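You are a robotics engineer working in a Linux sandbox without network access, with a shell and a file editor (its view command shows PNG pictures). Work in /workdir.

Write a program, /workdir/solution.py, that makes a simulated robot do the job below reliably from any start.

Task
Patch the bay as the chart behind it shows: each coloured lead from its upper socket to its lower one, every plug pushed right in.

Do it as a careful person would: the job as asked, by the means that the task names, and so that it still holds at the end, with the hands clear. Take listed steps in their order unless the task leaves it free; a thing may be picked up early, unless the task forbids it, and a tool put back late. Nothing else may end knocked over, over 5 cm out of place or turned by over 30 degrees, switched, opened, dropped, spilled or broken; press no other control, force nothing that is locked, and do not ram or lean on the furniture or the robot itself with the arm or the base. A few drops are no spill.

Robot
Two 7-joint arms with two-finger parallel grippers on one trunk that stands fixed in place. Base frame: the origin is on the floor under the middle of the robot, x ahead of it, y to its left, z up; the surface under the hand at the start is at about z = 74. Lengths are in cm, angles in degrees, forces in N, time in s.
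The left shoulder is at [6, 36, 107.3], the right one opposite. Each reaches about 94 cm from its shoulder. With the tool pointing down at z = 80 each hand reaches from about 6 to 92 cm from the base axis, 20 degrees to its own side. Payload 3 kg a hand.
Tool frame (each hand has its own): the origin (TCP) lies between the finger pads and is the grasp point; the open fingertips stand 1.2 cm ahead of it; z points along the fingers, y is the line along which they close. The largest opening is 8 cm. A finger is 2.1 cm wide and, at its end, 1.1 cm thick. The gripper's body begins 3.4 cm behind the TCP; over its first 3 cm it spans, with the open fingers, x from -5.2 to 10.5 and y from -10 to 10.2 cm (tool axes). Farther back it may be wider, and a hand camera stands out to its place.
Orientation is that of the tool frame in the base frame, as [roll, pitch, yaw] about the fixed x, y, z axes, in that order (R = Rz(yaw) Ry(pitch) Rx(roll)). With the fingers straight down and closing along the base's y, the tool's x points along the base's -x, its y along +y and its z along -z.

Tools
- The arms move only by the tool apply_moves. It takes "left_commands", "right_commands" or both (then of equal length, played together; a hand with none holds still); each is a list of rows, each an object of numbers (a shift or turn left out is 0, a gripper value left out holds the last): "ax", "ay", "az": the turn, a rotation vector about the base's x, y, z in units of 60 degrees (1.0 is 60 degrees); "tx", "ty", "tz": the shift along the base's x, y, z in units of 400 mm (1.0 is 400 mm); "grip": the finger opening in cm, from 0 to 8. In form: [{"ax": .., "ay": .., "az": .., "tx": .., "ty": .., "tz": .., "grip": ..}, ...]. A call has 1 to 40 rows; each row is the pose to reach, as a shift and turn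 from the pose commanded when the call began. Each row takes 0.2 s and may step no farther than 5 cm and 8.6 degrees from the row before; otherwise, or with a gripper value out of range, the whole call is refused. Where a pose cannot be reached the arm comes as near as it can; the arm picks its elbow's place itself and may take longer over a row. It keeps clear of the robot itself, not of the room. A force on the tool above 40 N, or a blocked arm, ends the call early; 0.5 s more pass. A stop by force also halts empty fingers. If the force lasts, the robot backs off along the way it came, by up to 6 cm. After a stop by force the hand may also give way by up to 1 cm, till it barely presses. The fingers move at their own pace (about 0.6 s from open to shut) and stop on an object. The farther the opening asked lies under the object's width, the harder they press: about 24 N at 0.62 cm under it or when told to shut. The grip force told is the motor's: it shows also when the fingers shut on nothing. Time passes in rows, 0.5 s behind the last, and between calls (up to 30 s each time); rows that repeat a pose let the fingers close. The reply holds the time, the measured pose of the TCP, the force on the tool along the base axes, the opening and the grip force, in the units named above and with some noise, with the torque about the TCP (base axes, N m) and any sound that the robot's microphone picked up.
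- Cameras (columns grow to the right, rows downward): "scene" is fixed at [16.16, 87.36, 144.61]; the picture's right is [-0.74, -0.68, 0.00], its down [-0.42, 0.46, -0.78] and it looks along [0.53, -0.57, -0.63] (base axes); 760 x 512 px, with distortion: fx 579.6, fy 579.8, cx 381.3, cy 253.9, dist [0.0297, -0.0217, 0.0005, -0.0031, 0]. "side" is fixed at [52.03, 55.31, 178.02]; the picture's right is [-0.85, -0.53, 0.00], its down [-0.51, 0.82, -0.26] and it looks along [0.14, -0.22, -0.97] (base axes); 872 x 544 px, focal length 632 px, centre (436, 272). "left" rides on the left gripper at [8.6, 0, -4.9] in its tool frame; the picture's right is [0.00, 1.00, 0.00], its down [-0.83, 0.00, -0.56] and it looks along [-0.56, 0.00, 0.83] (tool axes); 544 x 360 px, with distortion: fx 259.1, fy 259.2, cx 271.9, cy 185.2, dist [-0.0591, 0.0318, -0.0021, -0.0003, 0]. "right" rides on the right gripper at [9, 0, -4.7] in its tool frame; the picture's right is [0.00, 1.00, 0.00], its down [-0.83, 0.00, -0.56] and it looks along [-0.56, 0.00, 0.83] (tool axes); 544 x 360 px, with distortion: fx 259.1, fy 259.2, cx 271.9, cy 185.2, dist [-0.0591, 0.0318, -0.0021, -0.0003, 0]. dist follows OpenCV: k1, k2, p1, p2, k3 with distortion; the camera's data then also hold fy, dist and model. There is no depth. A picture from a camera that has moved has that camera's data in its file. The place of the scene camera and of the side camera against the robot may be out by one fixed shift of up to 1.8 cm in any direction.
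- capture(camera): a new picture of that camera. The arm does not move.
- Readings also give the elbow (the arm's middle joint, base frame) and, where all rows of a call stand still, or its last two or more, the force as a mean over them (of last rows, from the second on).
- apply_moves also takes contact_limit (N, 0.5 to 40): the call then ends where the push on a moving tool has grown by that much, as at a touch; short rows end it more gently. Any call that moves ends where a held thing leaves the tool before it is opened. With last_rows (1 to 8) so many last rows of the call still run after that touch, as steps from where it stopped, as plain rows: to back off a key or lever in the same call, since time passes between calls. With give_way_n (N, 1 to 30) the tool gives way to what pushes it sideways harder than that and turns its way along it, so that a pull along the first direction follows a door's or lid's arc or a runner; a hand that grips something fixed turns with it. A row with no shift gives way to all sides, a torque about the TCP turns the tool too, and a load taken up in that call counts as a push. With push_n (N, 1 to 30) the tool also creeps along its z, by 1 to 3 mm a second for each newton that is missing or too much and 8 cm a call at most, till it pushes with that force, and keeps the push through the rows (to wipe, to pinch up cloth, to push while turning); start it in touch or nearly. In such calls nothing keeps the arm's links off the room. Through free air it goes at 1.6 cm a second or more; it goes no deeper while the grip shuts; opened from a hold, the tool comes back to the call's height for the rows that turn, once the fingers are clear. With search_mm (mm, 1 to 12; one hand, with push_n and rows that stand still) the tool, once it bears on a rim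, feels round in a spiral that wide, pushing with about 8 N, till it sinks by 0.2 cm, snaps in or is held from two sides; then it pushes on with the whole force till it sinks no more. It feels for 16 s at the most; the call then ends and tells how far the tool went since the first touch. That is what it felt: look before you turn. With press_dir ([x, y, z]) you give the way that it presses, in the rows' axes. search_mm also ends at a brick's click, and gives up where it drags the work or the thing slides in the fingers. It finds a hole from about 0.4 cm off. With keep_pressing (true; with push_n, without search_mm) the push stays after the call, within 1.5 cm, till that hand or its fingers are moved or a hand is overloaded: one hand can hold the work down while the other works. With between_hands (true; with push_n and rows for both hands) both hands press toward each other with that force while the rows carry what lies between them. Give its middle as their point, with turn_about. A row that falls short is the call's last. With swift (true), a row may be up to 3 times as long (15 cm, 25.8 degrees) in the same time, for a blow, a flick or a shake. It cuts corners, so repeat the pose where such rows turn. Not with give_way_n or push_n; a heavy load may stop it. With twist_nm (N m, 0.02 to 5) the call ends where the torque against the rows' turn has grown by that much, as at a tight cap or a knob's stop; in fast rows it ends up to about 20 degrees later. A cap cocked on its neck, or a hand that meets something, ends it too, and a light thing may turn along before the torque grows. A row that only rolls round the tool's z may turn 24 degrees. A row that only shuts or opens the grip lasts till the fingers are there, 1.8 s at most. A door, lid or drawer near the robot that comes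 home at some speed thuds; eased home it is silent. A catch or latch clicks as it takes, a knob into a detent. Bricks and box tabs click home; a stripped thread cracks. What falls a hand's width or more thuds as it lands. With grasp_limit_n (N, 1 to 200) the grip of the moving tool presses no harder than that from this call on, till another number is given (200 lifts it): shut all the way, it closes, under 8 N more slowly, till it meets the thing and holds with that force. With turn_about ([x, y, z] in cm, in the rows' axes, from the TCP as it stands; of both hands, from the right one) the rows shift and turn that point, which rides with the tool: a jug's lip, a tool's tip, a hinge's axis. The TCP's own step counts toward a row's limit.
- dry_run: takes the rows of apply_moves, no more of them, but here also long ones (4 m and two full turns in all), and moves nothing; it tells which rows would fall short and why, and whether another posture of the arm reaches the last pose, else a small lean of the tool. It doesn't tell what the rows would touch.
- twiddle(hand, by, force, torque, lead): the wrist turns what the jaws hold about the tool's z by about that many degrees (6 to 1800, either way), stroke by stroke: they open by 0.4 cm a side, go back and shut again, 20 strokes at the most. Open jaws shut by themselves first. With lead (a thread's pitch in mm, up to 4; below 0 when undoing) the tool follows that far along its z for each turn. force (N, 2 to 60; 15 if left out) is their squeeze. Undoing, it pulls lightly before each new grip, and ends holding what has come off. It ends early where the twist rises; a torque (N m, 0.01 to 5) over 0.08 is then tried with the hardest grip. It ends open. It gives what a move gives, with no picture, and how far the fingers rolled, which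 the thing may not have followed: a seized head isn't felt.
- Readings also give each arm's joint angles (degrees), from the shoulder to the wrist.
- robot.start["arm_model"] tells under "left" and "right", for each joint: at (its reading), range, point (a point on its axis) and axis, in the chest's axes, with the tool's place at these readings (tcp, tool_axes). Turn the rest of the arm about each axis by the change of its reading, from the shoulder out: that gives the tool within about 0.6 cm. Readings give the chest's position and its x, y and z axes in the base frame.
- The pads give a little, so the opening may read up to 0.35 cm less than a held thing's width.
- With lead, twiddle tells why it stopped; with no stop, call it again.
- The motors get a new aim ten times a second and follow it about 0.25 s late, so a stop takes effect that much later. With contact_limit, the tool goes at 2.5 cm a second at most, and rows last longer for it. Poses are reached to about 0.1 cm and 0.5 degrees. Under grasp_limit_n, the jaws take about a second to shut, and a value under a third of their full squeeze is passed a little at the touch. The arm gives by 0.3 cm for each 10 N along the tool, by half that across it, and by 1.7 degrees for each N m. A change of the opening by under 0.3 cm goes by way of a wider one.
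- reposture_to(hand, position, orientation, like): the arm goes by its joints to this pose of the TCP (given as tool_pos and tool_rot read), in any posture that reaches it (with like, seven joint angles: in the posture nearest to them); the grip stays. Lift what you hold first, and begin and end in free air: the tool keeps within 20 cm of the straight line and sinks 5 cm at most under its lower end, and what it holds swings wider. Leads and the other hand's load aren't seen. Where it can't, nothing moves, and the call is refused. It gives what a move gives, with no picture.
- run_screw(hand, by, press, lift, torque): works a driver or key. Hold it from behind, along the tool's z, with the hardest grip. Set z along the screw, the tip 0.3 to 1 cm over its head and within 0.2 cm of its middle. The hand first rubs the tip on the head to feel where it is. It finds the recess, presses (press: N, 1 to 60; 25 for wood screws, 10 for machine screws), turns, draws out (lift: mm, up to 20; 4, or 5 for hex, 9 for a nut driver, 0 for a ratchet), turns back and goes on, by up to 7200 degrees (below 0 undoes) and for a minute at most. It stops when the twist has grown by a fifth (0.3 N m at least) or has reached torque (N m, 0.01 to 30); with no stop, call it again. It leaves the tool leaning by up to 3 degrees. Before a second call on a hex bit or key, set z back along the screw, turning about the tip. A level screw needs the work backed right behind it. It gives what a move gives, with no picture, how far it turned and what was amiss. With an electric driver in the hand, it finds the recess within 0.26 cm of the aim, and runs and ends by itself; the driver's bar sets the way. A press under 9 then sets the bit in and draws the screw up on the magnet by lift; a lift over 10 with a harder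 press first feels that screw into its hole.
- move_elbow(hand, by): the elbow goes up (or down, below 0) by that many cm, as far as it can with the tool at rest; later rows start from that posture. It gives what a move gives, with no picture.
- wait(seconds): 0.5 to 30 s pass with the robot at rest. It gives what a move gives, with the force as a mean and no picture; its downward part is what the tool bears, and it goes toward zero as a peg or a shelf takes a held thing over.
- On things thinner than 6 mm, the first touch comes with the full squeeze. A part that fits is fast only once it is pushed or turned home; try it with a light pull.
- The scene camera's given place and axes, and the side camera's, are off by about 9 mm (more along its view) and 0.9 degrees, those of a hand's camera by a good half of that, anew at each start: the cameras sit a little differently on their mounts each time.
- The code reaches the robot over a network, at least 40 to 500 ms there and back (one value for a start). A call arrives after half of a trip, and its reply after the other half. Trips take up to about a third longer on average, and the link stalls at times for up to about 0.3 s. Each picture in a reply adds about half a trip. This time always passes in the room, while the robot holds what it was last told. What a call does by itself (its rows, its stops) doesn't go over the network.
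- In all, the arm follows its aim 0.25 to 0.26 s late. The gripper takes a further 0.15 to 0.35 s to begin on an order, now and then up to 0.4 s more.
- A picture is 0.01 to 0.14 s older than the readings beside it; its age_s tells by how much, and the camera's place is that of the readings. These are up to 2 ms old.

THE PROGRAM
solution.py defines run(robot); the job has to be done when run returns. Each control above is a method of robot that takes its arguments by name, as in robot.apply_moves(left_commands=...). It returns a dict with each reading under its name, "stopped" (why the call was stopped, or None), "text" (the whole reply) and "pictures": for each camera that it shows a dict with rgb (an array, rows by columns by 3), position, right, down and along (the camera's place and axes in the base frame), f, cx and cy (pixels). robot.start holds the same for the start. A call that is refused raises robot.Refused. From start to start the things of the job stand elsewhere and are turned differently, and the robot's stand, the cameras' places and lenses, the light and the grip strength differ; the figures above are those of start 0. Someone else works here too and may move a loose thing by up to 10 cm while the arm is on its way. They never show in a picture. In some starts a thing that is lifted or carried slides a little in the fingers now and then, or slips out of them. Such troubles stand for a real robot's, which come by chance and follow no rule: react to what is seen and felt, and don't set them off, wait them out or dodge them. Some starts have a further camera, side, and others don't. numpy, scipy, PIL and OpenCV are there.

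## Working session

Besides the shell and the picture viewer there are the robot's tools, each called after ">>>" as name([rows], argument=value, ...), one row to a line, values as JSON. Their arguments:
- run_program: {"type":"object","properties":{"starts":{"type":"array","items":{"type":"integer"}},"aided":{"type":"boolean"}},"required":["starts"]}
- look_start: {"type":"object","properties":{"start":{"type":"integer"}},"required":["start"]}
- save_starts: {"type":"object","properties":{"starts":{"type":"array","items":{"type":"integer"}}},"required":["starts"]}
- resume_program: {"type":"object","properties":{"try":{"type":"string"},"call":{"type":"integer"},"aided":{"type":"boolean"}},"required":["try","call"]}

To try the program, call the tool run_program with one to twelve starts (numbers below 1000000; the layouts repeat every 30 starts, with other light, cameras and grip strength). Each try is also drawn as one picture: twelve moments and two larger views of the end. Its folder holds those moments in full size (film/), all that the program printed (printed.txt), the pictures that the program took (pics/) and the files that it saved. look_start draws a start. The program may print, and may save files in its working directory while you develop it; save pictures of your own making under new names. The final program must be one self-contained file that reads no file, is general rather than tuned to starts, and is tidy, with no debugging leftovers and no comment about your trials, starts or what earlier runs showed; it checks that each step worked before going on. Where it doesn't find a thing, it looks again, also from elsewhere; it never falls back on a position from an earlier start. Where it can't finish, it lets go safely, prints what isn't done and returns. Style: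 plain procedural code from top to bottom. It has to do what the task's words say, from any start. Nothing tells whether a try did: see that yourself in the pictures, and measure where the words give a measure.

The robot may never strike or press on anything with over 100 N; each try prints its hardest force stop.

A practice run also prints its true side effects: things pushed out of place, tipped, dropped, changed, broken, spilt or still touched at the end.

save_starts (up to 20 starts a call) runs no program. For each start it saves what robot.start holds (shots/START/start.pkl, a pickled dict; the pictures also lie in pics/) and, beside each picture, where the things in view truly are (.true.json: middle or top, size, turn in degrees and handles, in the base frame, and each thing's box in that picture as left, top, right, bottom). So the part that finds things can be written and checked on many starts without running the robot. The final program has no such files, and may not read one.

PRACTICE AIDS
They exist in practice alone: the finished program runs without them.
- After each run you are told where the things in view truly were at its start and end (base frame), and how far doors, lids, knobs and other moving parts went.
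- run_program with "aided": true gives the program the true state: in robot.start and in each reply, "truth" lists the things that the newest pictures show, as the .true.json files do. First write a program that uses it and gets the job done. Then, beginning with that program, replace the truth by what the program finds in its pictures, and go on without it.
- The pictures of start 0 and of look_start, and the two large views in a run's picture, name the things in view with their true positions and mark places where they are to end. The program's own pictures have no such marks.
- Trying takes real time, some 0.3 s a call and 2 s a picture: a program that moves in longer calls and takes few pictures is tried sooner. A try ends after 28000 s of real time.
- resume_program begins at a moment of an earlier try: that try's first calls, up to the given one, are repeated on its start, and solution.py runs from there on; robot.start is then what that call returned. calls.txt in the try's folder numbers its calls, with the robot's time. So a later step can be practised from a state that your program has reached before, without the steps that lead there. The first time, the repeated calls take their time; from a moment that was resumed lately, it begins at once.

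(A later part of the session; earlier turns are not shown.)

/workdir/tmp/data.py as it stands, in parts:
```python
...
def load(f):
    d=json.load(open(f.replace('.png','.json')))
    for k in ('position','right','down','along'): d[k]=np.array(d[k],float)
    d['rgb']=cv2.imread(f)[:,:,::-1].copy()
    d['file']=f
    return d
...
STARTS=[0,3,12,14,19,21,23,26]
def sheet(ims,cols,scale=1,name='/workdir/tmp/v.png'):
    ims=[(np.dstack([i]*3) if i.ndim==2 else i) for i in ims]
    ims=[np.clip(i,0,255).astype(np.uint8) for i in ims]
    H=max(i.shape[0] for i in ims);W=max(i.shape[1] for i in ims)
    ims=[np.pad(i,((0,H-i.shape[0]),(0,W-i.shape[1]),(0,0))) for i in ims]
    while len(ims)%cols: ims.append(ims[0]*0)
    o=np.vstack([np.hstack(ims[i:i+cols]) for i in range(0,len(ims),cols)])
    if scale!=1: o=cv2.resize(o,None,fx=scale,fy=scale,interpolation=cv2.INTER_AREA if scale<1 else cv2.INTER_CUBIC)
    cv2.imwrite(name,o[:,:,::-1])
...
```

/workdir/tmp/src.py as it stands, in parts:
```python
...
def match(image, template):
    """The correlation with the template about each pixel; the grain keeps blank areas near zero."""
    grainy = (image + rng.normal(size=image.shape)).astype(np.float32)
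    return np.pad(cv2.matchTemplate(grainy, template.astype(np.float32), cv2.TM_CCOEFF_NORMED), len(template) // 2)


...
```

```bash
cd /workdir && awk 'NR<=175' runs/014_start0/log.txt | cut -c1-220 | grep -v "^   plug\|look" 
```

```text
cal [83.09 35.36 74.03  0.07 -0.21  0.02 -0.56 -0.28  0.13 -0.39] [16, 16, 14, 15, 14] 0.29837983005229773
survey 34.1 unseen [] emptied set() [181, 224, 215, 188, 139, 165, 300, 196]
STEP 34.1 socket 3 lead 2 half []
  option {'cost': 0.0, 'pose': array([-8.65,  2.13,  1.68,  0.16, 26.35]), 'opening': 3, 'style': (26, 0, 1.1, 0.55), 'plug': array([-7.55,  2.13,  0.7 ,  0.16,  0.35]), 'extra': np.float64(1.4645999999999997), 'side': 1
  option {'cost': 0.0, 'pose': array([-8.66,  6.44,  1.68, -0.11, 26.3 ]), 'opening': 3, 'style': (26, 0, 1.1, 0.55), 'plug': array([-7.55,  6.44,  0.7 , -0.11,  0.3 ]), 'extra': 1.8, 'side': -1}
  49.6 move hover [-8.67  1.89 22.05  0.12 26.5 ] [1.0, 0.1, 0.7] 3.01 0.1   
  52.5 move hover [-8.66  2.3   5.49  0.08 26.4 ] [-0.1, 0.3, -1.4] 3.01 0.1   
  close [-7.54  2.15  0.7  -1.53  0.05] [ 0.    0.01  0.   -1.68 -0.3 ] 0.91
  56.5 move feel [-8.59  2.06  1.79 -1.51 26.1 ] [0.1, 0.4, -0.6] 3.01 0.0 {'contact_limit': 5}  
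  57.5 set_grip take_plug [-8.58  2.07  1.77 -1.51 26.1 ] [1.0, -0.8, 0.3] 1.25 24.2   
  63.1 move carry_lead [-11.22   2.05  35.75  -1.51  25.8 ] [0.1, -0.1, -0.9] 1.25 24.4   
  64.1 move carry_lead [-11.27   2.07  36.92  -1.58  26.1 ] [0.6, 0.3, -0.4] 1.25 23.9   
  67.2 move carry_lead [-16.28  19.2   33.05   0.14  26.  ] [-1.0, 0.2, -0.2] 1.25 23.9   
  72.4 move carry_lead [-6.53  2.13 10.85  0.12 26.3 ] [0.7, 0.8, -0.2] 1.25 23.6   
  75.8 move feel [-6.66  1.89  3.92 -0.36 26.  ] [-0.1, 0.2, 0.9] 1.25 24.0 {'contact_limit': 6}  
  77.3 move feel [-5.9   2.2   3.9   0.12 26.3 ] [0.2, -0.4, 0.3] 1.24 24.5 {'contact_limit': 6}  
  97.9 start_pin fill [-3.02  2.15  3.95 -0.06 26.02] [-7.9, -1.5, 1.5] 1.26 24.0 {'push_n': 8, 'press_dir': [0.9999992853355585, 0.0011955452197086854, 0.0], 'search_mm': 8}  
  pin [ 2.32  0.05  0.08 -0.06 -0.08]
  100.3 set_grip fill [-3.02  2.16  3.94 -0.06 26.02] [-0.2, 0.3, 0.4] 2.18 0.1   
  102.5 move feel [-5.78  2.04  3.59 -0.01 27.4 ] [0.8, 0.5, 0.0] 2.18 0.0 {'contact_limit': 6}  
  103.6 set_grip push_home [-5.77  1.99  3.6  -0.01 27.4 ] [0.3, 0.3, 0.7] 0.97 0.1   
  107.0 move feel [-4.08  2.04  3.4  -0.03 26.7 ] [-5.7, -1.1, 0.6] 0.96 0.1 {'contact_limit': 24} stopped in row 14 (left hand): the force on the tool changed by as much as was asked; the commanded pose now lies on the 
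  home 3 0.06 True
  108.2 move push_home [-5.74  2.06  3.46  0.39 27.  ] [0.2, 0.4, -0.6] 0.97 0.0   
  109.5 set_grip push_home [-5.74  2.07  3.47  0.39 27.  ] [0.2, 0.3, 1.7] 2.25 0.1   
RESULT True
  111.9 move withdraw [-9.11  2.15 22.06  0.43 27.  ] [0.5, -0.4, -0.2] 2.25 0.1   
survey 122.8 unseen [] emptied set() [179, 247, 186, 183, 138, 171, 254, 160]
   out 3 0.0 0.58 0.58
STEP 122.8 socket 2 lead 0 half []
  option {'cost': 0.0, 'pose': array([-2.85, 29.07,  1.71,  2.83, 26.28]), 'opening': 3, 'style': (26, 0, 1.1, 0.55), 'plug': array([-1.74, 29.13,  0.73,  2.83,  0.28]), 'extra': 1.8, 'side': -1}
  option {'cost': 0.24, 'pose': array([-2.62, 24.77,  1.7 , -9.42, 26.18]), 'opening': 3, 'style': (26, -12, 1.1, 0.55), 'plug': array([-1.51, 24.82,  0.71,  2.58,  0.18]), 'extra': 1.5, 'side': 1}
  136.7 move hover [-6.97 24.63 22.13 -9.26 26.1 ] [0.7, -0.6, 0.3] 3.07 0.0   
  140.6 move feel [-2.46 24.8  15.89 -9.26 26.1 ] [0.9, 0.6, -0.1] 3.07 0.1 {'contact_limit': 6}  
  142.6 move hover [-2.72 24.68  5.73 -9.78 26.3 ] [-0.5, 0.4, -0.3] 3.07 0.2   
  close [-1.5  24.81  0.7   1.18  3.85] [ 0.01 -0.01 -0.02 -1.4   3.67] 0.93
  146.7 move feel [ -2.58  24.96   1.57 -10.82  29.6 ] [-0.8, -0.2, -0.2] 3.07 0.0 {'contact_limit': 5}  
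  148.0 set_grip take_plug [ -2.58  24.95   1.58 -10.82  29.6 ] [0.0, 0.4, 0.4] 1.25 24.1   
  153.6 move carry_lead [-10.42  25.03  34.17 -10.82  29.6 ] [0.1, 0.2, -0.1] 1.24 23.6   
  154.6 move carry_lead [-11.13  24.86  36.93 -10.82  29.6 ] [0.7, -0.2, -1.1] 1.24 24.5   
  156.5 move carry_lead [-16.36  23.24  33.19  -0.12  26.  ] [-0.3, 0.5, -0.1] 1.24 23.3   
  161.7 move carry_lead [-6.67  6.31 10.66  0.31 25.8 ] [-0.7, -0.4, 0.1] 1.24 23.9   
  165.1 move feel [-6.6   6.21  3.81 -0.15 25.4 ] [0.7, 0.3, 0.0] 1.24 24.0 {'contact_limit': 6}  
  166.6 move feel [-5.82  6.32  3.76 -0.18 25.8 ] [-0.6, -0.9, -0.1] 1.24 23.6 {'contact_limit': 6}  
  171.2 start_pin fill [-3.41  6.3   3.71 -0.18 25.6 ] [-0.2, 0.9, -0.6] 1.24 24.3 {'push_n': 8, 'press_dir': [0.9999992853355585, 0.0011955452197086854, 0.0], 'search_mm': 8} stopped in row 3 (left hand): it sank and be
  pin [ 1.91  0.   -0.04 -0.18 -0.15]
  172.8 set_grip fill [-3.41  6.3   3.71 -0.18 25.6 ] [0.0, -0.6, -1.0] 2.26 0.0   
  174.8 move feel [-6.05  6.31  3.49 -0.16 26.8 ] [0.2, 0.3, -0.6] 2.26 0.1 {'contact_limit': 6}  
  175.8 set_grip push_home [-6.05  6.3   3.48 -0.16 26.8 ] [0.6, -0.4, -0.1] 0.88 0.1   
  179.7 move feel [-4.1   6.35  3.31 -0.18 26.8 ] [-2.7, -0.6, -0.2] 0.88 0.1 {'contact_limit': 24} stopped in row 16 (left hand): the force on the tool changed by as much as was asked; the commanded pose now lies on the
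  home 2 0.08 True
  180.9 move push_home [-5.62  6.3   3.33  0.09 27.2 ] [0.3, 0.3, -0.5] 0.88 0.0   
  182.2 set_grip push_home [-5.62  6.3   3.31  0.09 27.1 ] [0.4, -0.2, -0.5] 2.14 0.1   
RESULT True
  184.6 move withdraw [-9.05  6.21 21.94  0.09 27.1 ] [0.9, -0.3, -0.3] 2.14 0.0   
survey 195.2 unseen [] emptied set() [126, 266, 183, 182, 136, 167, 263, 184]
   out 3 0.0 0.6 0.6
   out 2 0.0 0.7 0.7
STEP 195.2 socket 10 lead 2 half []
  option {'cost': 2.1399999999999997, 'pose': array([-18.3 ,  16.5 ,   1.86, 114.58,   5.94]), 'opening': 3, 'style': (8, 22, 0.5, 0.3), 'plug': array([-18.32,  16.97,   0.81,  92.58,  -2.06]), 'extra': 0, 'side': 0}
  208.4 move hover [-17.63  -4.13  23.91 114.44   5.9 ] [-0.3, -0.7, 0.3] 3.01 0.1   
  210.4 move hover [-18.49  16.76  22.22 114.53   6.  ] [-0.6, 0.2, -0.1] 3.01 0.1   
  213.1 move hover [-18.07  16.39   5.67 114.43   6.1 ] [-0.4, 0.2, 0.5] 3.01 0.1   
  close [-18.32  16.96   0.87  92.51  -2.93] [-0.   -0.01  0.06 -0.07 -0.87] 0.92
  217.1 move feel [-18.35  16.53   1.87 114.5    5.1 ] [-0.4, 0.3, -0.7] 3.01 0.0 {'contact_limit': 5}  
  218.2 set_grip take_plug [-18.36  16.54   1.86 114.5    5.1 ] [0.1, 0.4, -0.2] 1.28 23.8   
  223.0 move carry_plug [-8.46  6.23 11.48  0.23  8.1 ] [-0.4, 0.4, 0.1] 1.28 24.2   
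  225.8 move feel [-6.08  6.37  8.   -0.17  8.  ] [-0.3, 0.1, -0.7] 1.24 23.7 {'contact_limit': 6}  
  227.3 move feel [-5.22  6.29  8.02  0.33  7.9 ] [0.2, -0.9, -0.6] 1.24 24.2 {'contact_limit': 6}  
  232.3 start_pin fill [-2.87  6.31  7.99 -0.4   6.5 ] [-1.0, -0.7, -1.1] 1.24 24.3 {'push_n': 8, 'press_dir': [0.9999992853355585, 0.0011955452197086854, 0.0], 'search_mm': 8} stopped in row 3 (left hand): it sank and b
  pin [ 1.85  0.01  0.02 -0.4  -1.53]
  233.6 set_grip fill [-2.86  6.31  8.   -0.4   6.5 ] [-0.1, -0.3, 0.0] 2.18 0.0   
  235.8 move feel [-6.1   6.33  7.67 -0.11 27.3 ] [0.1, 0.3, -0.3] 2.18 0.0 {'contact_limit': 6}  
  237.1 set_grip push_home [-6.09  6.35  7.65 -0.11 27.2 ] [0.1, -0.2, 0.0] 0.96 0.1   
  240.8 move feel [-4.09  6.24  7.58  0.08 26.2 ] [-5.2, -0.7, 1.2] 0.95 0.0 {'contact_limit': 24} stopped in row 16 (left hand): the force on the tool changed by as much as was asked; the commanded pose now lies on the 
  home 10 0.07 True
  242.2 move push_home [-5.82  6.38  7.56  0.18 26.9 ] [0.1, 0.5, -0.8] 0.96 0.0   
  243.4 set_grip push_home [-5.82  6.35  7.57  0.13 26.9 ] [-0.8, 1.1, 0.2] 2.26 0.0   
RESULT True
  245.5 move withdraw [-8.85  6.39 22.05  0.18 26.9 ] [0.6, -0.9, -0.4] 2.26 0.2   
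survey 257.6 unseen [] emptied set() [150, 258, 161, 177, 140, 162, 321, 184]
   out 3 0.0 0.61 0.61
   out 2 0.1 0.81 0.8
   out 10 0.0 0.64 0.64
STEP 257.6 socket 1 lead 3 half []
  option {'cost': 1.4, 'pose': array([ -8.68, -15.04,   1.69,  -0.08,  26.29]), 'opening': 3, 'style': (26, 0, 1.1, 0.55), 'plug': array([ -7.58, -15.04,   0.71,  -0.08,   0.29]), 'extra': np.float64(0.49388999999999994)
  option {'cost': 0.0, 'pose': array([ -8.69, -10.75,   1.69,   0.23,  26.24]), 'opening': 3, 'style': (26, 0, 1.1, 0.55), 'plug': array([ -7.58, -10.74,   0.71,   0.23,   0.24]), 'extra': np.float64(0.72291), 'side': -1
  269.2 move hover [ -8.74 -10.75  22.15   0.38  26.4 ] [0.9, 0.4, 0.7] 2.94 0.0   
  271.8 move hover [ -8.59 -10.74   5.69  -0.01  26.2 ] [-0.8, -0.7, -0.5] 2.94 0.0   
  close [ -7.59 -10.74   0.7   -1.44  -0.09] [-0.   -0.   -0.01 -1.67 -0.34] 0.93
  276.1 move feel [ -8.73 -10.69   1.68  -1.47  26.  ] [-1.3, -0.3, 0.8] 2.94 0.0 {'contact_limit': 5}  
```

```bash
cd /workdir && cat > tmp/lg.sh <<'E'
#!/bin/bash
# lg.sh run t0 t1 : compact log between clock times
python3 - "$@" <<'P'
import sys,re
run,t0,t1=sys.argv[1],float(sys.argv[2]),float(sys.argv[3]);t=0
for l in open(f'/workdir/runs/{run}/log.txt'):
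    m=re.match(r'(?:  |survey |STEP )(\d+\.\d)',l)
    if m:t=float(m.group(1))
    if t0<=t<=t1 and ' look ' not in l:
        l=re.sub(r"'press_dir': \[[^]]*\],?",'',l);l=re.sub(r'np.float64\(([-\d.]{1,5})\d*\)',r'\1',l)
        l=re.sub(r'(\.\d\d)\d+',r'\1',l).replace("'contact_limit': ",'cl').replace('array','').replace("'",'')
        l=re.sub(r'stopped in row \d+ \(left hand\): the force on the tool changed.*','TOUCH',l)
        l=re.sub(r' +',' ',l)
        print(l.rstrip()[:200])
P
E
chmod +x tmp/lg.sh; tmp/lg.sh 014_start0 276 375; echo ......; tmp/lg.sh 014_start0 530 690
```

```text
 276.1 move feel [ -8.73 -10.69 1.68 -1.47 26. ] [-1.3, -0.3, 0.8] 2.94 0.0 {cl5}
 277.3 set_grip take_plug [ -8.75 -10.72 1.67 -1.47 26. ] [0.0, -0.5, -0.3] 1.26 24.0
 283.0 move carry_lead [-11.24 -10.91 35.52 -1.47 26. ] [0.1, -0.3, -1.0] 1.25 24.0
 283.8 move carry_lead [-11.19 -10.54 36.89 -1.47 26. ] [-0.2, 0.4, -1.0] 1.25 24.1
 285.8 move carry_lead [-16.23 -6.45 33.15 0.28 26. ] [0.2, -0.3, 0.0] 1.25 24.3
 291.1 move carry_lead [-6.83 10.42 10.8 -0.3 26.1 ] [-0.7, 0.1, -0.2] 1.25 24.9
 294.7 move feel [-6.74 10.6 3.81 0.22 25.8 ] [-0.7, -0.5, -0.2] 1.25 23.4 {cl6}
 296.9 move feel [-6.01 10.55 3.65 -0.16 26.1 ] [0.1, 0.3, 0.3] 1.25 24.0 {cl6}
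 305.4 start_pin fill [-3.83 10.63 3.92 -1.92 26.6 ] [-2.8, 0.2, -0.1] 1.22 24.5 {push_n: 8, search_mm: 8} stopped in row 3 (left hand): it sank and bears again, or is held from two sides; the command
 pin [ 1.63 0.13 0.15 -1.92 0.6 ]
 306.6 set_grip fill [-3.84 10.63 3.98 -2.06 26.7 ] [-2.7, -2.1, 0.8] 2.2 0.1
 308.5 move feel [-5.89 10.46 3.37 0.48 26.9 ] [-0.2, -0.1, -0.9] 2.2 0.0 {cl6}
 309.5 set_grip push_home [-5.89 10.45 3.38 0.38 26.9 ] [-0.1, -0.4, -0.2] 0.88 0.0
 313.0 move feel [-4.35 10.47 3.48 -0.46 27.2 ] [-3.7, 0.2, 2.1] 0.88 0.1 {cl24} TOUCH
 home 1 0.33 False
 314.4 move push_home [-5.66 10.48 3.46 0.02 26.9 ] [0.1, 0.0, -0.9] 0.88 0.1
 315.6 set_grip push_home [-5.68 10.48 3.35 0.02 26.9 ] [-1.0, 0.9, 0.4] 2.19 0.1
RESULT False
 318.1 move withdraw [-9.01 10.53 22.04 0.02 26.8 ] [-0.4, 1.0, -0.3] 2.19 0.0
survey 328.6 unseen [] emptied set() [138, 249, 166, 173, 140, 166, 361, 168]
 out 3 0.0 0.61 0.61
 out 2 0.0 0.66 0.66
 out 10 0.0 0.71 0.71
 plug 1 [ -6.31 -23.51 0.65 4.67 0.7 ] 0.82
 plug 1 [ -6.63 -19.24 0.64 4.27 0.3 ] 0.81
 plug 3 [ -22. -3.08 0.8 -105.14 -2.08] 0.92
 plug 4 [-12.12 31.98 0.73 -12.54 -0.45] 0.9
 plug 4 [-11.13 36.1 0.83 -12.88 -0.59] 0.88
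 plug 5 [ -8.14 -34.96 0.68 13.08 -0.1 ] 0.92
 plug 5 [ -9.2 -30.76 0.69 13.65 -0.06] 0.92
 plug 6 [-7.53 -2.09 0.77 1.53 -0.28] 0.69
 plug 6 [-7.52 -6.5 0.72 -0.93 -0.61] 0.69
 plug 6 [-0.77 10.58 5.19 95.82 2.09] 0.52
 plug 6 [ -1.3 8.27 5.83 -95.14 0.54] 0.52
 plug 7 [-7.59 15.06 0.69 -2.89 3.79] 0.71
STEP 328.6 socket 1 lead 3 half [1]
 343.1 move hover [-7.01 10.4 21.96 -0.12 26.9 ] [-0.6, -0.4, 1.1] 2.18 0.0
 346.2 move feel [-6.47 10.45 16.02 0.08 27. ] [0.6, -0.9, 0.7] 2.18 0.1 {cl6}
 347.4 move hover [-6.55 10.5 14.03 -0.02 27. ] [-0.3, 0.0, -0.4] 2.18 0.1
 352.9 move feel [-6.61 10.42 4.61 0.09 27.3 ] [-0.7, 0.6, 0.0] 2.18 0.0 {cl6}
 354.1 move feel [-6.48 10.49 3.53 0.08 26.9 ] [0.3, 0.0, 0.8] 2.16 0.1 {cl6}
 355.1 move feel [-5.98 10.46 3.49 0.08 26.9 ] [0.3, 0.3, -0.4] 2.16 0.0 {cl6}
 356.4 set_grip push_home [-6. 10.46 3.48 -0.02 26.9 ] [0.0, 0.4, 0.5] 0.92 0.1
 359.8 move feel [-4.22 10.5 3.53 -0.85 27.3 ] [-3.2, -0.3, 1.9] 0.92 0.2 {cl24} TOUCH
 home 1 0.2 True
 361.0 move push_home [-5.76 10.58 3.39 -0.22 27. ] [0.2, 0.3, -0.1] 0.92 0.1
 362.2 set_grip push_home [-5.76 10.56 3.38 -0.22 27. ] [-1.0, 0.4, -0.8] 2.22 0.0
RESULT True
 364.8 move withdraw [-9.03 10.64 22.04 -0.22 27. ] [-0.3, 0.9, 0.7] 2.22 0.0
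......
survey 531.4 unseen [] emptied set() [141, 271, 210, 173, 152, 167, 359, 190]
 out 3 0.0 0.71 0.71
 out 2 0.1 0.77 0.77
 out 10 0.0 0.69 0.69
 out 1 0.0 0.76 0.76
 out 11 0.0 0.82 0.82
 out 7 0.0 0.74 0.74
 plug 1 [ -6.36 -23.46 0.7 4.25 0.09] 0.84
 plug 1 [ -6.69 -19.22 0.67 4.34 0.28] 0.81
 plug 4 [-12.1 31.94 0.72 -13.45 -0.06] 0.91
 plug 4 [-11.1 36.09 0.82 -13.71 -0.27] 0.9
 plug 5 [ -9.23 -30.75 0.7 13.46 -0.01] 0.93
 plug 5 [ -8.18 -34.93 0.7 13.38 0.09] 0.92
 plug 6 [-17.34 0.26 0.7 94.41 0.02] 0.82
 plug 6 [ -0.7 9.02 5.16 -95.09 2.09] 0.52
 plug 6 [-0.83 10.6 5.31 94.78 0.7 ] 0.5
 plug 7 [-7.58 15.04 0.72 -1.6 6.1 ] 0.67
STEP 531.4 socket 4 lead 7 half []
 option {cost: 7.77, pose: ([-8.77, 15.07, 1.55, -1.6 , 28.1 ]), opening: 3, style: (22, 0, 1.1, 0.55), plug: ([-7.58, 15.04, 0.72, -1.6 , 6.1 ]), extra: 0.67, side: -1}
 cable namespace(cost=4.58, pose=([-18.01, 15.19, 1.25, 3.34, 0. ]), opening=2, plug=([-8.03, 15.77, 0.18, 3.34, 0. ]))
 538.5 move hover [-18.03 15.42 21.97 3.53 0.2 ] [-0.2, -0.2, 0.4] 1.99 0.0
 540.9 move hover [-17.91 14.98 5.35 3.43 0.1 ] [0.1, -1.1, 0.0] 1.99 0.0
 545.4 move feel [-18.06 15.2 1.17 3.43 -0.2 ] [0.1, -0.6, 0.0] 1.99 0.0 {cl3} TOUCH
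 546.6 set_grip move_by_cable [-18.06 15.2 1.17 3.43 -0.2 ] [0.1, 0.1, -0.6] 0.28 24.1
 park [-8.03 15.77 0.18 3.34 0. ] [-18.05 22.01 1.7 0.09 -0.2 ]
 550.3 move put_down [-20.95 15.02 10.05 3.43 -0.3 ] [0.9, -0.3, -0.3] 0.28 23.9
 552.8 move put_down [-18.09 22.06 5.83 -0.17 -0.1 ] [0.4, 0.4, 0.3] 0.28 24.1
 555.6 move feel [-18.1 21.92 1.94 -0.07 -0.1 ] [0.3, 0.2, 0.7] 0.28 24.0 {cl4}
 556.9 set_grip put_down [-18.11 21.91 1.94 0.33 -0.1 ] [-0.7, -0.1, -0.2] 2.97 0.0
 557.7 set_grip move_by_cable [-18.11 21.92 1.94 0.43 -0.1 ] [0.0, -0.6, 0.0] 2.97 0.1
RESULT False
 560.6 move withdraw [-18.04 21.93 21.97 -0.07 -0.3 ] [-0.7, 0.2, 0.2] 2.97 0.0
survey 570.5 unseen [] emptied set() [109, 263, 178, 165, 141, 162, 341, 190]
 out 3 0.0 0.72 0.72
 out 2 0.1 0.62 0.61
 out 10 0.0 0.67 0.67
 out 1 0.0 0.8 0.8
 out 11 0.0 0.84 0.84
 out 7 0.0 0.77 0.77
 plug 1 [ -6.33 -23.53 0.65 4.19 0.98] 0.8
 plug 1 [ -6.66 -19.23 0.69 4.02 1.39] 0.79
 plug 4 [-11.11 36.09 0.8 -13.02 -0.59] 0.89
 plug 4 [-12.1 31.91 0.78 -13.21 -0.36] 0.88
 plug 5 [ -8.15 -34.93 0.73 13.37 0.01] 0.92
 plug 5 [ -9.26 -30.76 0.73 13.47 -0.04] 0.92
 plug 6 [-17.32 0.17 0.71 95.4 -0.02] 0.84
 plug 6 [ -1.16 8.3 5.7 -96.28 1.33] 0.59
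 plug 6 [ -1.12 10.4 5.64 105.74 11.31] 0.51
 plug 7 [-7.64 20.95 0.71 -3.27 0.33] 0.75
 plug 7 [ -9.3 13.66 0.67 -21.27 0.74] 0.67
STEP 570.5 socket 0 lead 1 half []
 option {cost: 0.24, pose: ([ -7.44, -23.61, 1.62, -7.81, 26.98]), opening: 3, style: (26, -12, 1.1, 0.55), plug: ([ -6.33, -23.53, 0.65, 4.19, 0.98]), extra: 0.92, side: 1}
 option {cost: 1.64, pose: ([ -7.78, -19.31, 1.65, 16.02, 27.39]), opening: 3, style: (26, 12, 1.1, 0.55), plug: ([ -6.66, -19.23, 0.69, 4.02, 1.39]), extra: 1.5, side: -1}
 579.8 move hover [ -7.37 -23.68 22.01 -8.11 27.1 ] [-0.2, 0.1, -1.2] 3.04 0.0
 582.4 move hover [ -7.25 -23.53 5.73 -7.41 27.1 ] [-1.3, -0.8, -0.4] 3.04 0.2
 close [ -6.38 -23.55 0.7 5.16 0.04] [-0.06 -0.03 0.05 0.97 -0.94] 0.94
 586.6 move feel [ -7.66 -23.65 1.6 -6.94 25.9 ] [-0.4, 0.6, 0.3] 3.04 0.0 {cl5}
 587.9 set_grip take_plug [ -7.66 -23.65 1.62 -6.98 25.9 ] [1.1, 0.1, 0.1] 1.24 24.4
 593.5 move carry_lead [-11.05 -23.66 35.56 -7.01 25.7 ] [0.3, 0.1, -0.8] 1.23 23.6
 594.4 move carry_lead [-11.18 -23.67 36.9 -6.99 26. ] [-0.6, 0.0, -0.9] 1.23 24.4
 599.8 move carry_lead [-15.53 23.8 36.98 -1.06 25.8 ] [0.1, -0.9, -1.6] 1.23 23.8
 601.9 move carry_lead [-16.73 31.67 33.03 0.09 26.1 ] [-0.4, 0.3, -0.4] 1.23 23.6
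 607.1 move carry_lead [-7. 14.8 10.65 0.03 26. ] [0.4, 0.0, -0.1] 1.23 24.0
 610.5 move feel [-6.71 14.54 3.84 -0.01 26. ] [0.2, 0.1, -0.8] 1.23 23.8 {cl6}
 612.2 move feel [-6.07 14.71 3.59 -0.04 25.7 ] [-0.2, -0.1, 0.2] 1.24 23.7 {cl6}
 616.5 start_pin fill [-3.73 14.73 3.62 -0.85 25. ] [1.6, 0.2, -1.4] 1.24 23.7 {push_n: 8, search_mm: 8} stopped in row 3 (left hand): it sank and bears again, or is held from two sides; the commanded
 pin [ 1.83 0.03 -0.1 -0.85 -0.9 ]
 617.7 set_grip fill [-3.73 14.73 3.63 -0.85 25.1 ] [0.1, 1.0, 0.0] 2.25 0.1
 619.6 move feel [-6.07 14.75 3.44 -0.17 27. ] [-0.1, 0.4, -0.6] 2.25 0.0 {cl6}
 620.8 set_grip push_home [-6.06 14.75 3.45 -0.17 27. ] [-0.5, -0.3, -0.6] 0.9 0.0
 624.7 move feel [-4.03 14.7 3.36 -0.06 26.3 ] [-3.1, -0.3, 0.6] 0.9 0.6 {cl24} TOUCH
 home 0 0.01 True
 625.9 move push_home [-5.7 14.66 3.47 0.02 26.8 ] [0.1, 0.3, -0.4] 0.9 0.1
 627.0 set_grip push_home [-5.71 14.66 3.45 0.02 26.7 ] [1.1, 0.3, -0.1] 2.2 0.0
RESULT True
 629.4 move withdraw [-9.06 14.83 21.89 0.02 26.9 ] [0.1, 0.3, -0.3] 2.2 0.1
survey 641.3 unseen [] emptied set() [188, 297, 200, 167, 147, 170, 302, 195]
 out 3 0.0 0.71 0.71
 out 2 0.0 0.78 0.78
 out 10 0.0 0.65 0.65
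 out 1 0.1 0.77 0.77
 out 11 0.0 0.81 0.81
 out 7 0.0 0.76 0.76
 out 0 0.0 0.6 0.6
 plug 1 [-20.42 29.41 0.7 106.92 0.08] 0.86
 plug 4 [-12.11 31.93 0.75 -13.26 -0.07] 0.9
 plug 4 [-11.11 36.09 0.78 -13.24 -0.37] 0.89
 plug 5 [ -8.17 -34.92 0.72 13.13 -0. ] 0.92
 plug 5 [ -9.23 -30.74 0.71 13.24 0.04] 0.92
 plug 6 [-17.34 0.25 0.7 93.08 -0.06] 0.84
 plug 6 [ -1.11 8.23 5.66 -93.48 -0.85] 0.53
 plug 6 [-1.16 10.74 5.73 95.45 0.57] 0.5
 plug 7 [-7.69 20.96 0.68 -3.26 0.06] 0.78
STEP 641.3 socket 8 lead 0 half []
 cable namespace(cost=21.19, pose=([-17.42, 16.64, 1.25, -32.25, 0. ]), opening=2, plug=([-25.87, 21.98, 0.31, 147.75, 0. ]))
 651.0 move hover [-17.53 16.58 22.02 -32.27 0. ] [-0.5, 0.6, -0.3] 1.98 0.0
 653.6 move hover [-17.44 16.78 5.2 -32.17 0. ] [0.3, -0.4, -0.2] 1.98 0.1
 657.8 move feel [-17.41 16.58 1.58 -32.17 -0.1 ] [-0.4, -0.6, 0.4] 1.98 0.1 {cl3} TOUCH
 659.1 set_grip move_by_cable [-17.41 16.59 1.6 -32.27 -0.1 ] [-0.8, 1.0, 1.7] 0.28 23.7
 park [-25.87 21.98 0.31 147.75 0. ] [-17.2 3.59 1.7 67.98 -0.1 ]
 662.1 move put_down [-14.88 14.87 9.92 -32.27 -0.1 ] [0.4, 0.2, -0.7] 0.29 23.7
 666.4 move put_down [-17.21 3.6 6.03 67.73 -0.1 ] [0.7, 0.7, -0.1] 0.33 23.8
 669.2 move feel [-17.17 3.65 2.38 68.23 0.1 ] [0.9, -0.1, 2.2] 0.33 24.3 {cl4} TOUCH
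 670.5 set_grip put_down [-17.16 3.64 2.39 68.23 0.1 ] [-0.8, -0.6, 1.1] 3.02 0.1
 671.3 set_grip move_by_cable [-17.16 3.64 2.39 68.23 0.1 ] [-0.4, -0.1, 0.8] 3.02 0.1
RESULT False
 674.0 move withdraw [-17.2 3.68 22.04 68.23 0.1 ] [0.6, -0.8, -0.1] 2.99 0.1
survey 685.2 unseen [4, 5, 6, 8, 9, 12, 13, 14, 15] emptied set() [142, 220, 198, 154, 145, 167, 472, 194]
 out 3 0.0 0.04 0.04
 out 2 2.1 0.01 -0.13
 out 10 1.7 0.05 -0.08
 out 1 2.5 0.01 -0.14
 out 11 1.6 0.0 -0.09
 out 7 0.4 -0.02 -0.08
 out 0 2.7 0.02 -0.08
 plug 0 [-3.31 5.28 2.71 5.34 0.19] 0.83
 plug 1 [-4.1 13.44 2.83 3.14 1.14] 0.71
 plug 4 [-11.1 36.09 0.75 -13.3 -0.63] 0.91
 plug 4 [-12.11 31.91 0.73 -12.91 -0.26] 0.9
 plug 5 [ -8.17 -34.92 0.73 13.26 0.06] 0.93
 plug 5 [ -9.21 -30.75 0.71 13.73 -0.04] 0.92
 plug 6 [-17.18 0.09 0.69 99.35 -0.24] 0.8
 plug 6 [-0.18 -0.59 3.05 96.88 -2.85] 0.62
 plug 6 [ -1.11 -10.88 4.95 100.5 0.05] 0.57
 plug 6 [ -0.82 -3.3 3.81 103.59 1.53] 0.56
 plug 6 [ -0.8 -6.42 4.13 -89.28 -1.18] 0.55
 plug 6 [-1.38 11.72 3.18 91.82 -0.93] 0.5
 plug 6 [ -1.85 10.51 3.51 -87.44 -0.49] 0.45
 plug 7 [-7.7 20.94 0.7 -4.87 0.7 ] 0.8
 plug 7 [ -9. 11.94 0.69 -29.54 1.43] 0.59
STEP 685.2 socket 8 lead 0 half []
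 cable namespace(cost=5.59, pose=([-19.93, 4.66, 2.1 , -31.89, 0. ]), opening=2, plug=([-11.44, -0.63, 1.7 , -31.89, 0. ]))
```

```bash
cd /workdir && ls runs/014_start0/pics | wc -l; ls runs/014_start0/pics | head -30 | tr '\n' ' '; ls runs/014_start0/film; head -30 runs/014_start0/calls.txt; cat runs/014_start0/pics/$(ls runs/014_start0/pics | grep left.json | sed -n 5p)
```

```text
726
000_left.json 000_left.png 000_right.json 000_right.png 000_scene.json 000_scene.png 000_side.json 000_side.png 004_left.json 004_left.png 006_left.json 006_left.png 008_left.json 008_left.png 011_left.json 011_left.png 013_left.json 013_left.png 016_left.json 016_left.png 018_left.json 018_left.png 021_left.json 021_left.png 023_left.json 023_left.png 025_left.json 025_left.png 028_left.json 028_left.png 00_0s.png
01_63s.png
02_147s.png
03_305s.png
04_507s.png
05_785s.png
06_1080s.png
07_1331s.png
08_1648s.png
09_2254s.png
10_2810s.png
11_3302s.png
1 3.3 s apply_moves
2 5.5 s apply_moves
3 5.7 s capture
4 7.9 s apply_moves
5 8.1 s capture
6 10.4 s apply_moves
7 10.5 s capture
8 13.7 s apply_moves
9 13.8 s capture
10 16.2 s apply_moves
11 16.3 s capture
12 22.7 s apply_moves
13 22.9 s capture
14 25.9 s apply_moves
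15 26.0 s capture
16 27.9 s apply_moves
17 28.1 s capture
18 30.0 s apply_moves
19 30.1 s capture
20 32.0 s apply_moves
21 32.1 s capture
22 34.1 s apply_moves
23 34.2 s capture
24 49.6 s apply_moves
25 52.5 s apply_moves
26 52.6 s capture
27 56.5 s apply_moves
28 57.5 s apply_moves
29 57.6 s capture
30 63.1 s apply_moves
{"position": [66.4, 21.3, 91.5], "right": [-0.6167, 0.7872, -0.0002], "down": [0.5625, 0.4409, 0.6994], "along": [0.5506, 0.4313, -0.7147], "f": 259.1, "cx": 271.9, "cy": 185.2, "fy": 259.2, "dist": [-0.0591, 0.0318, -0.0021, -0.0003, 0], "model": "radial", "age_s": 0.045}
```

```bash
cd /workdir && cat > tmp/sv.py <<'E'
# sv.py run t0 t1 [station indexes] [cols] [width]: sheet of survey pictures
import sys,re,glob,cv2,numpy as np,json,os
run=sys.argv[1];t0,t1=float(sys.argv[2]),float(sys.argv[3])
want=[int(c) for c in (sys.argv[4] if len(sys.argv)>4 else '2')]
cols=int(sys.argv[5]) if len(sys.argv)>5 else 3;W=int(sys.argv[6]) if len(sys.argv)>6 else 544
d=f'/workdir/runs/{run}'
calls={int(l.split()[0]):(float(l.split()[1]),l.split()[3]) for l in open(d+'/calls.txt')}
pics=sorted(glob.glob(d+'/pics/*_left.png'),key=lambda f:int(os.path.basename(f).split('_')[0]))[1:]
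caps=[t for n,(t,k) in sorted(calls.items()) if k=='capture']
caps=caps[-len(pics):]
T=[float(l.split()[1]) for l in open(d+'/log.txt') if l.startswith('survey')]
ims=[]
for t in T:
    if t0<=t<=t1:
        k=max(i for i,c in enumerate(caps) if c<=t+0.6)
        fs=pics[k-4:k+1]
        fs.sort(key=lambda f:-json.load(open(f[:-3]+'json'))['position'][1])
        for w in want:
            im=cv2.imread(fs[w]);im=cv2.resize(im,(W,W*360//544),interpolation=cv2.INTER_AREA if W<544 else cv2.INTER_CUBIC)
            cv2.putText(im,f'{t} {os.path.basename(fs[w])[:-9]}',(3,14),0,0.5,(0,255,255),1);ims.append(im)
while len(ims)%cols: ims.append(ims[0]*0)
cv2.imwrite('/workdir/tmp/v.png',np.vstack([np.hstack(ims[i:i+cols]) for i in range(0,len(ims),cols)]))
E
python3 tmp/sv.py 014_start0 0 790 2 3
```

```text
(no output)
```

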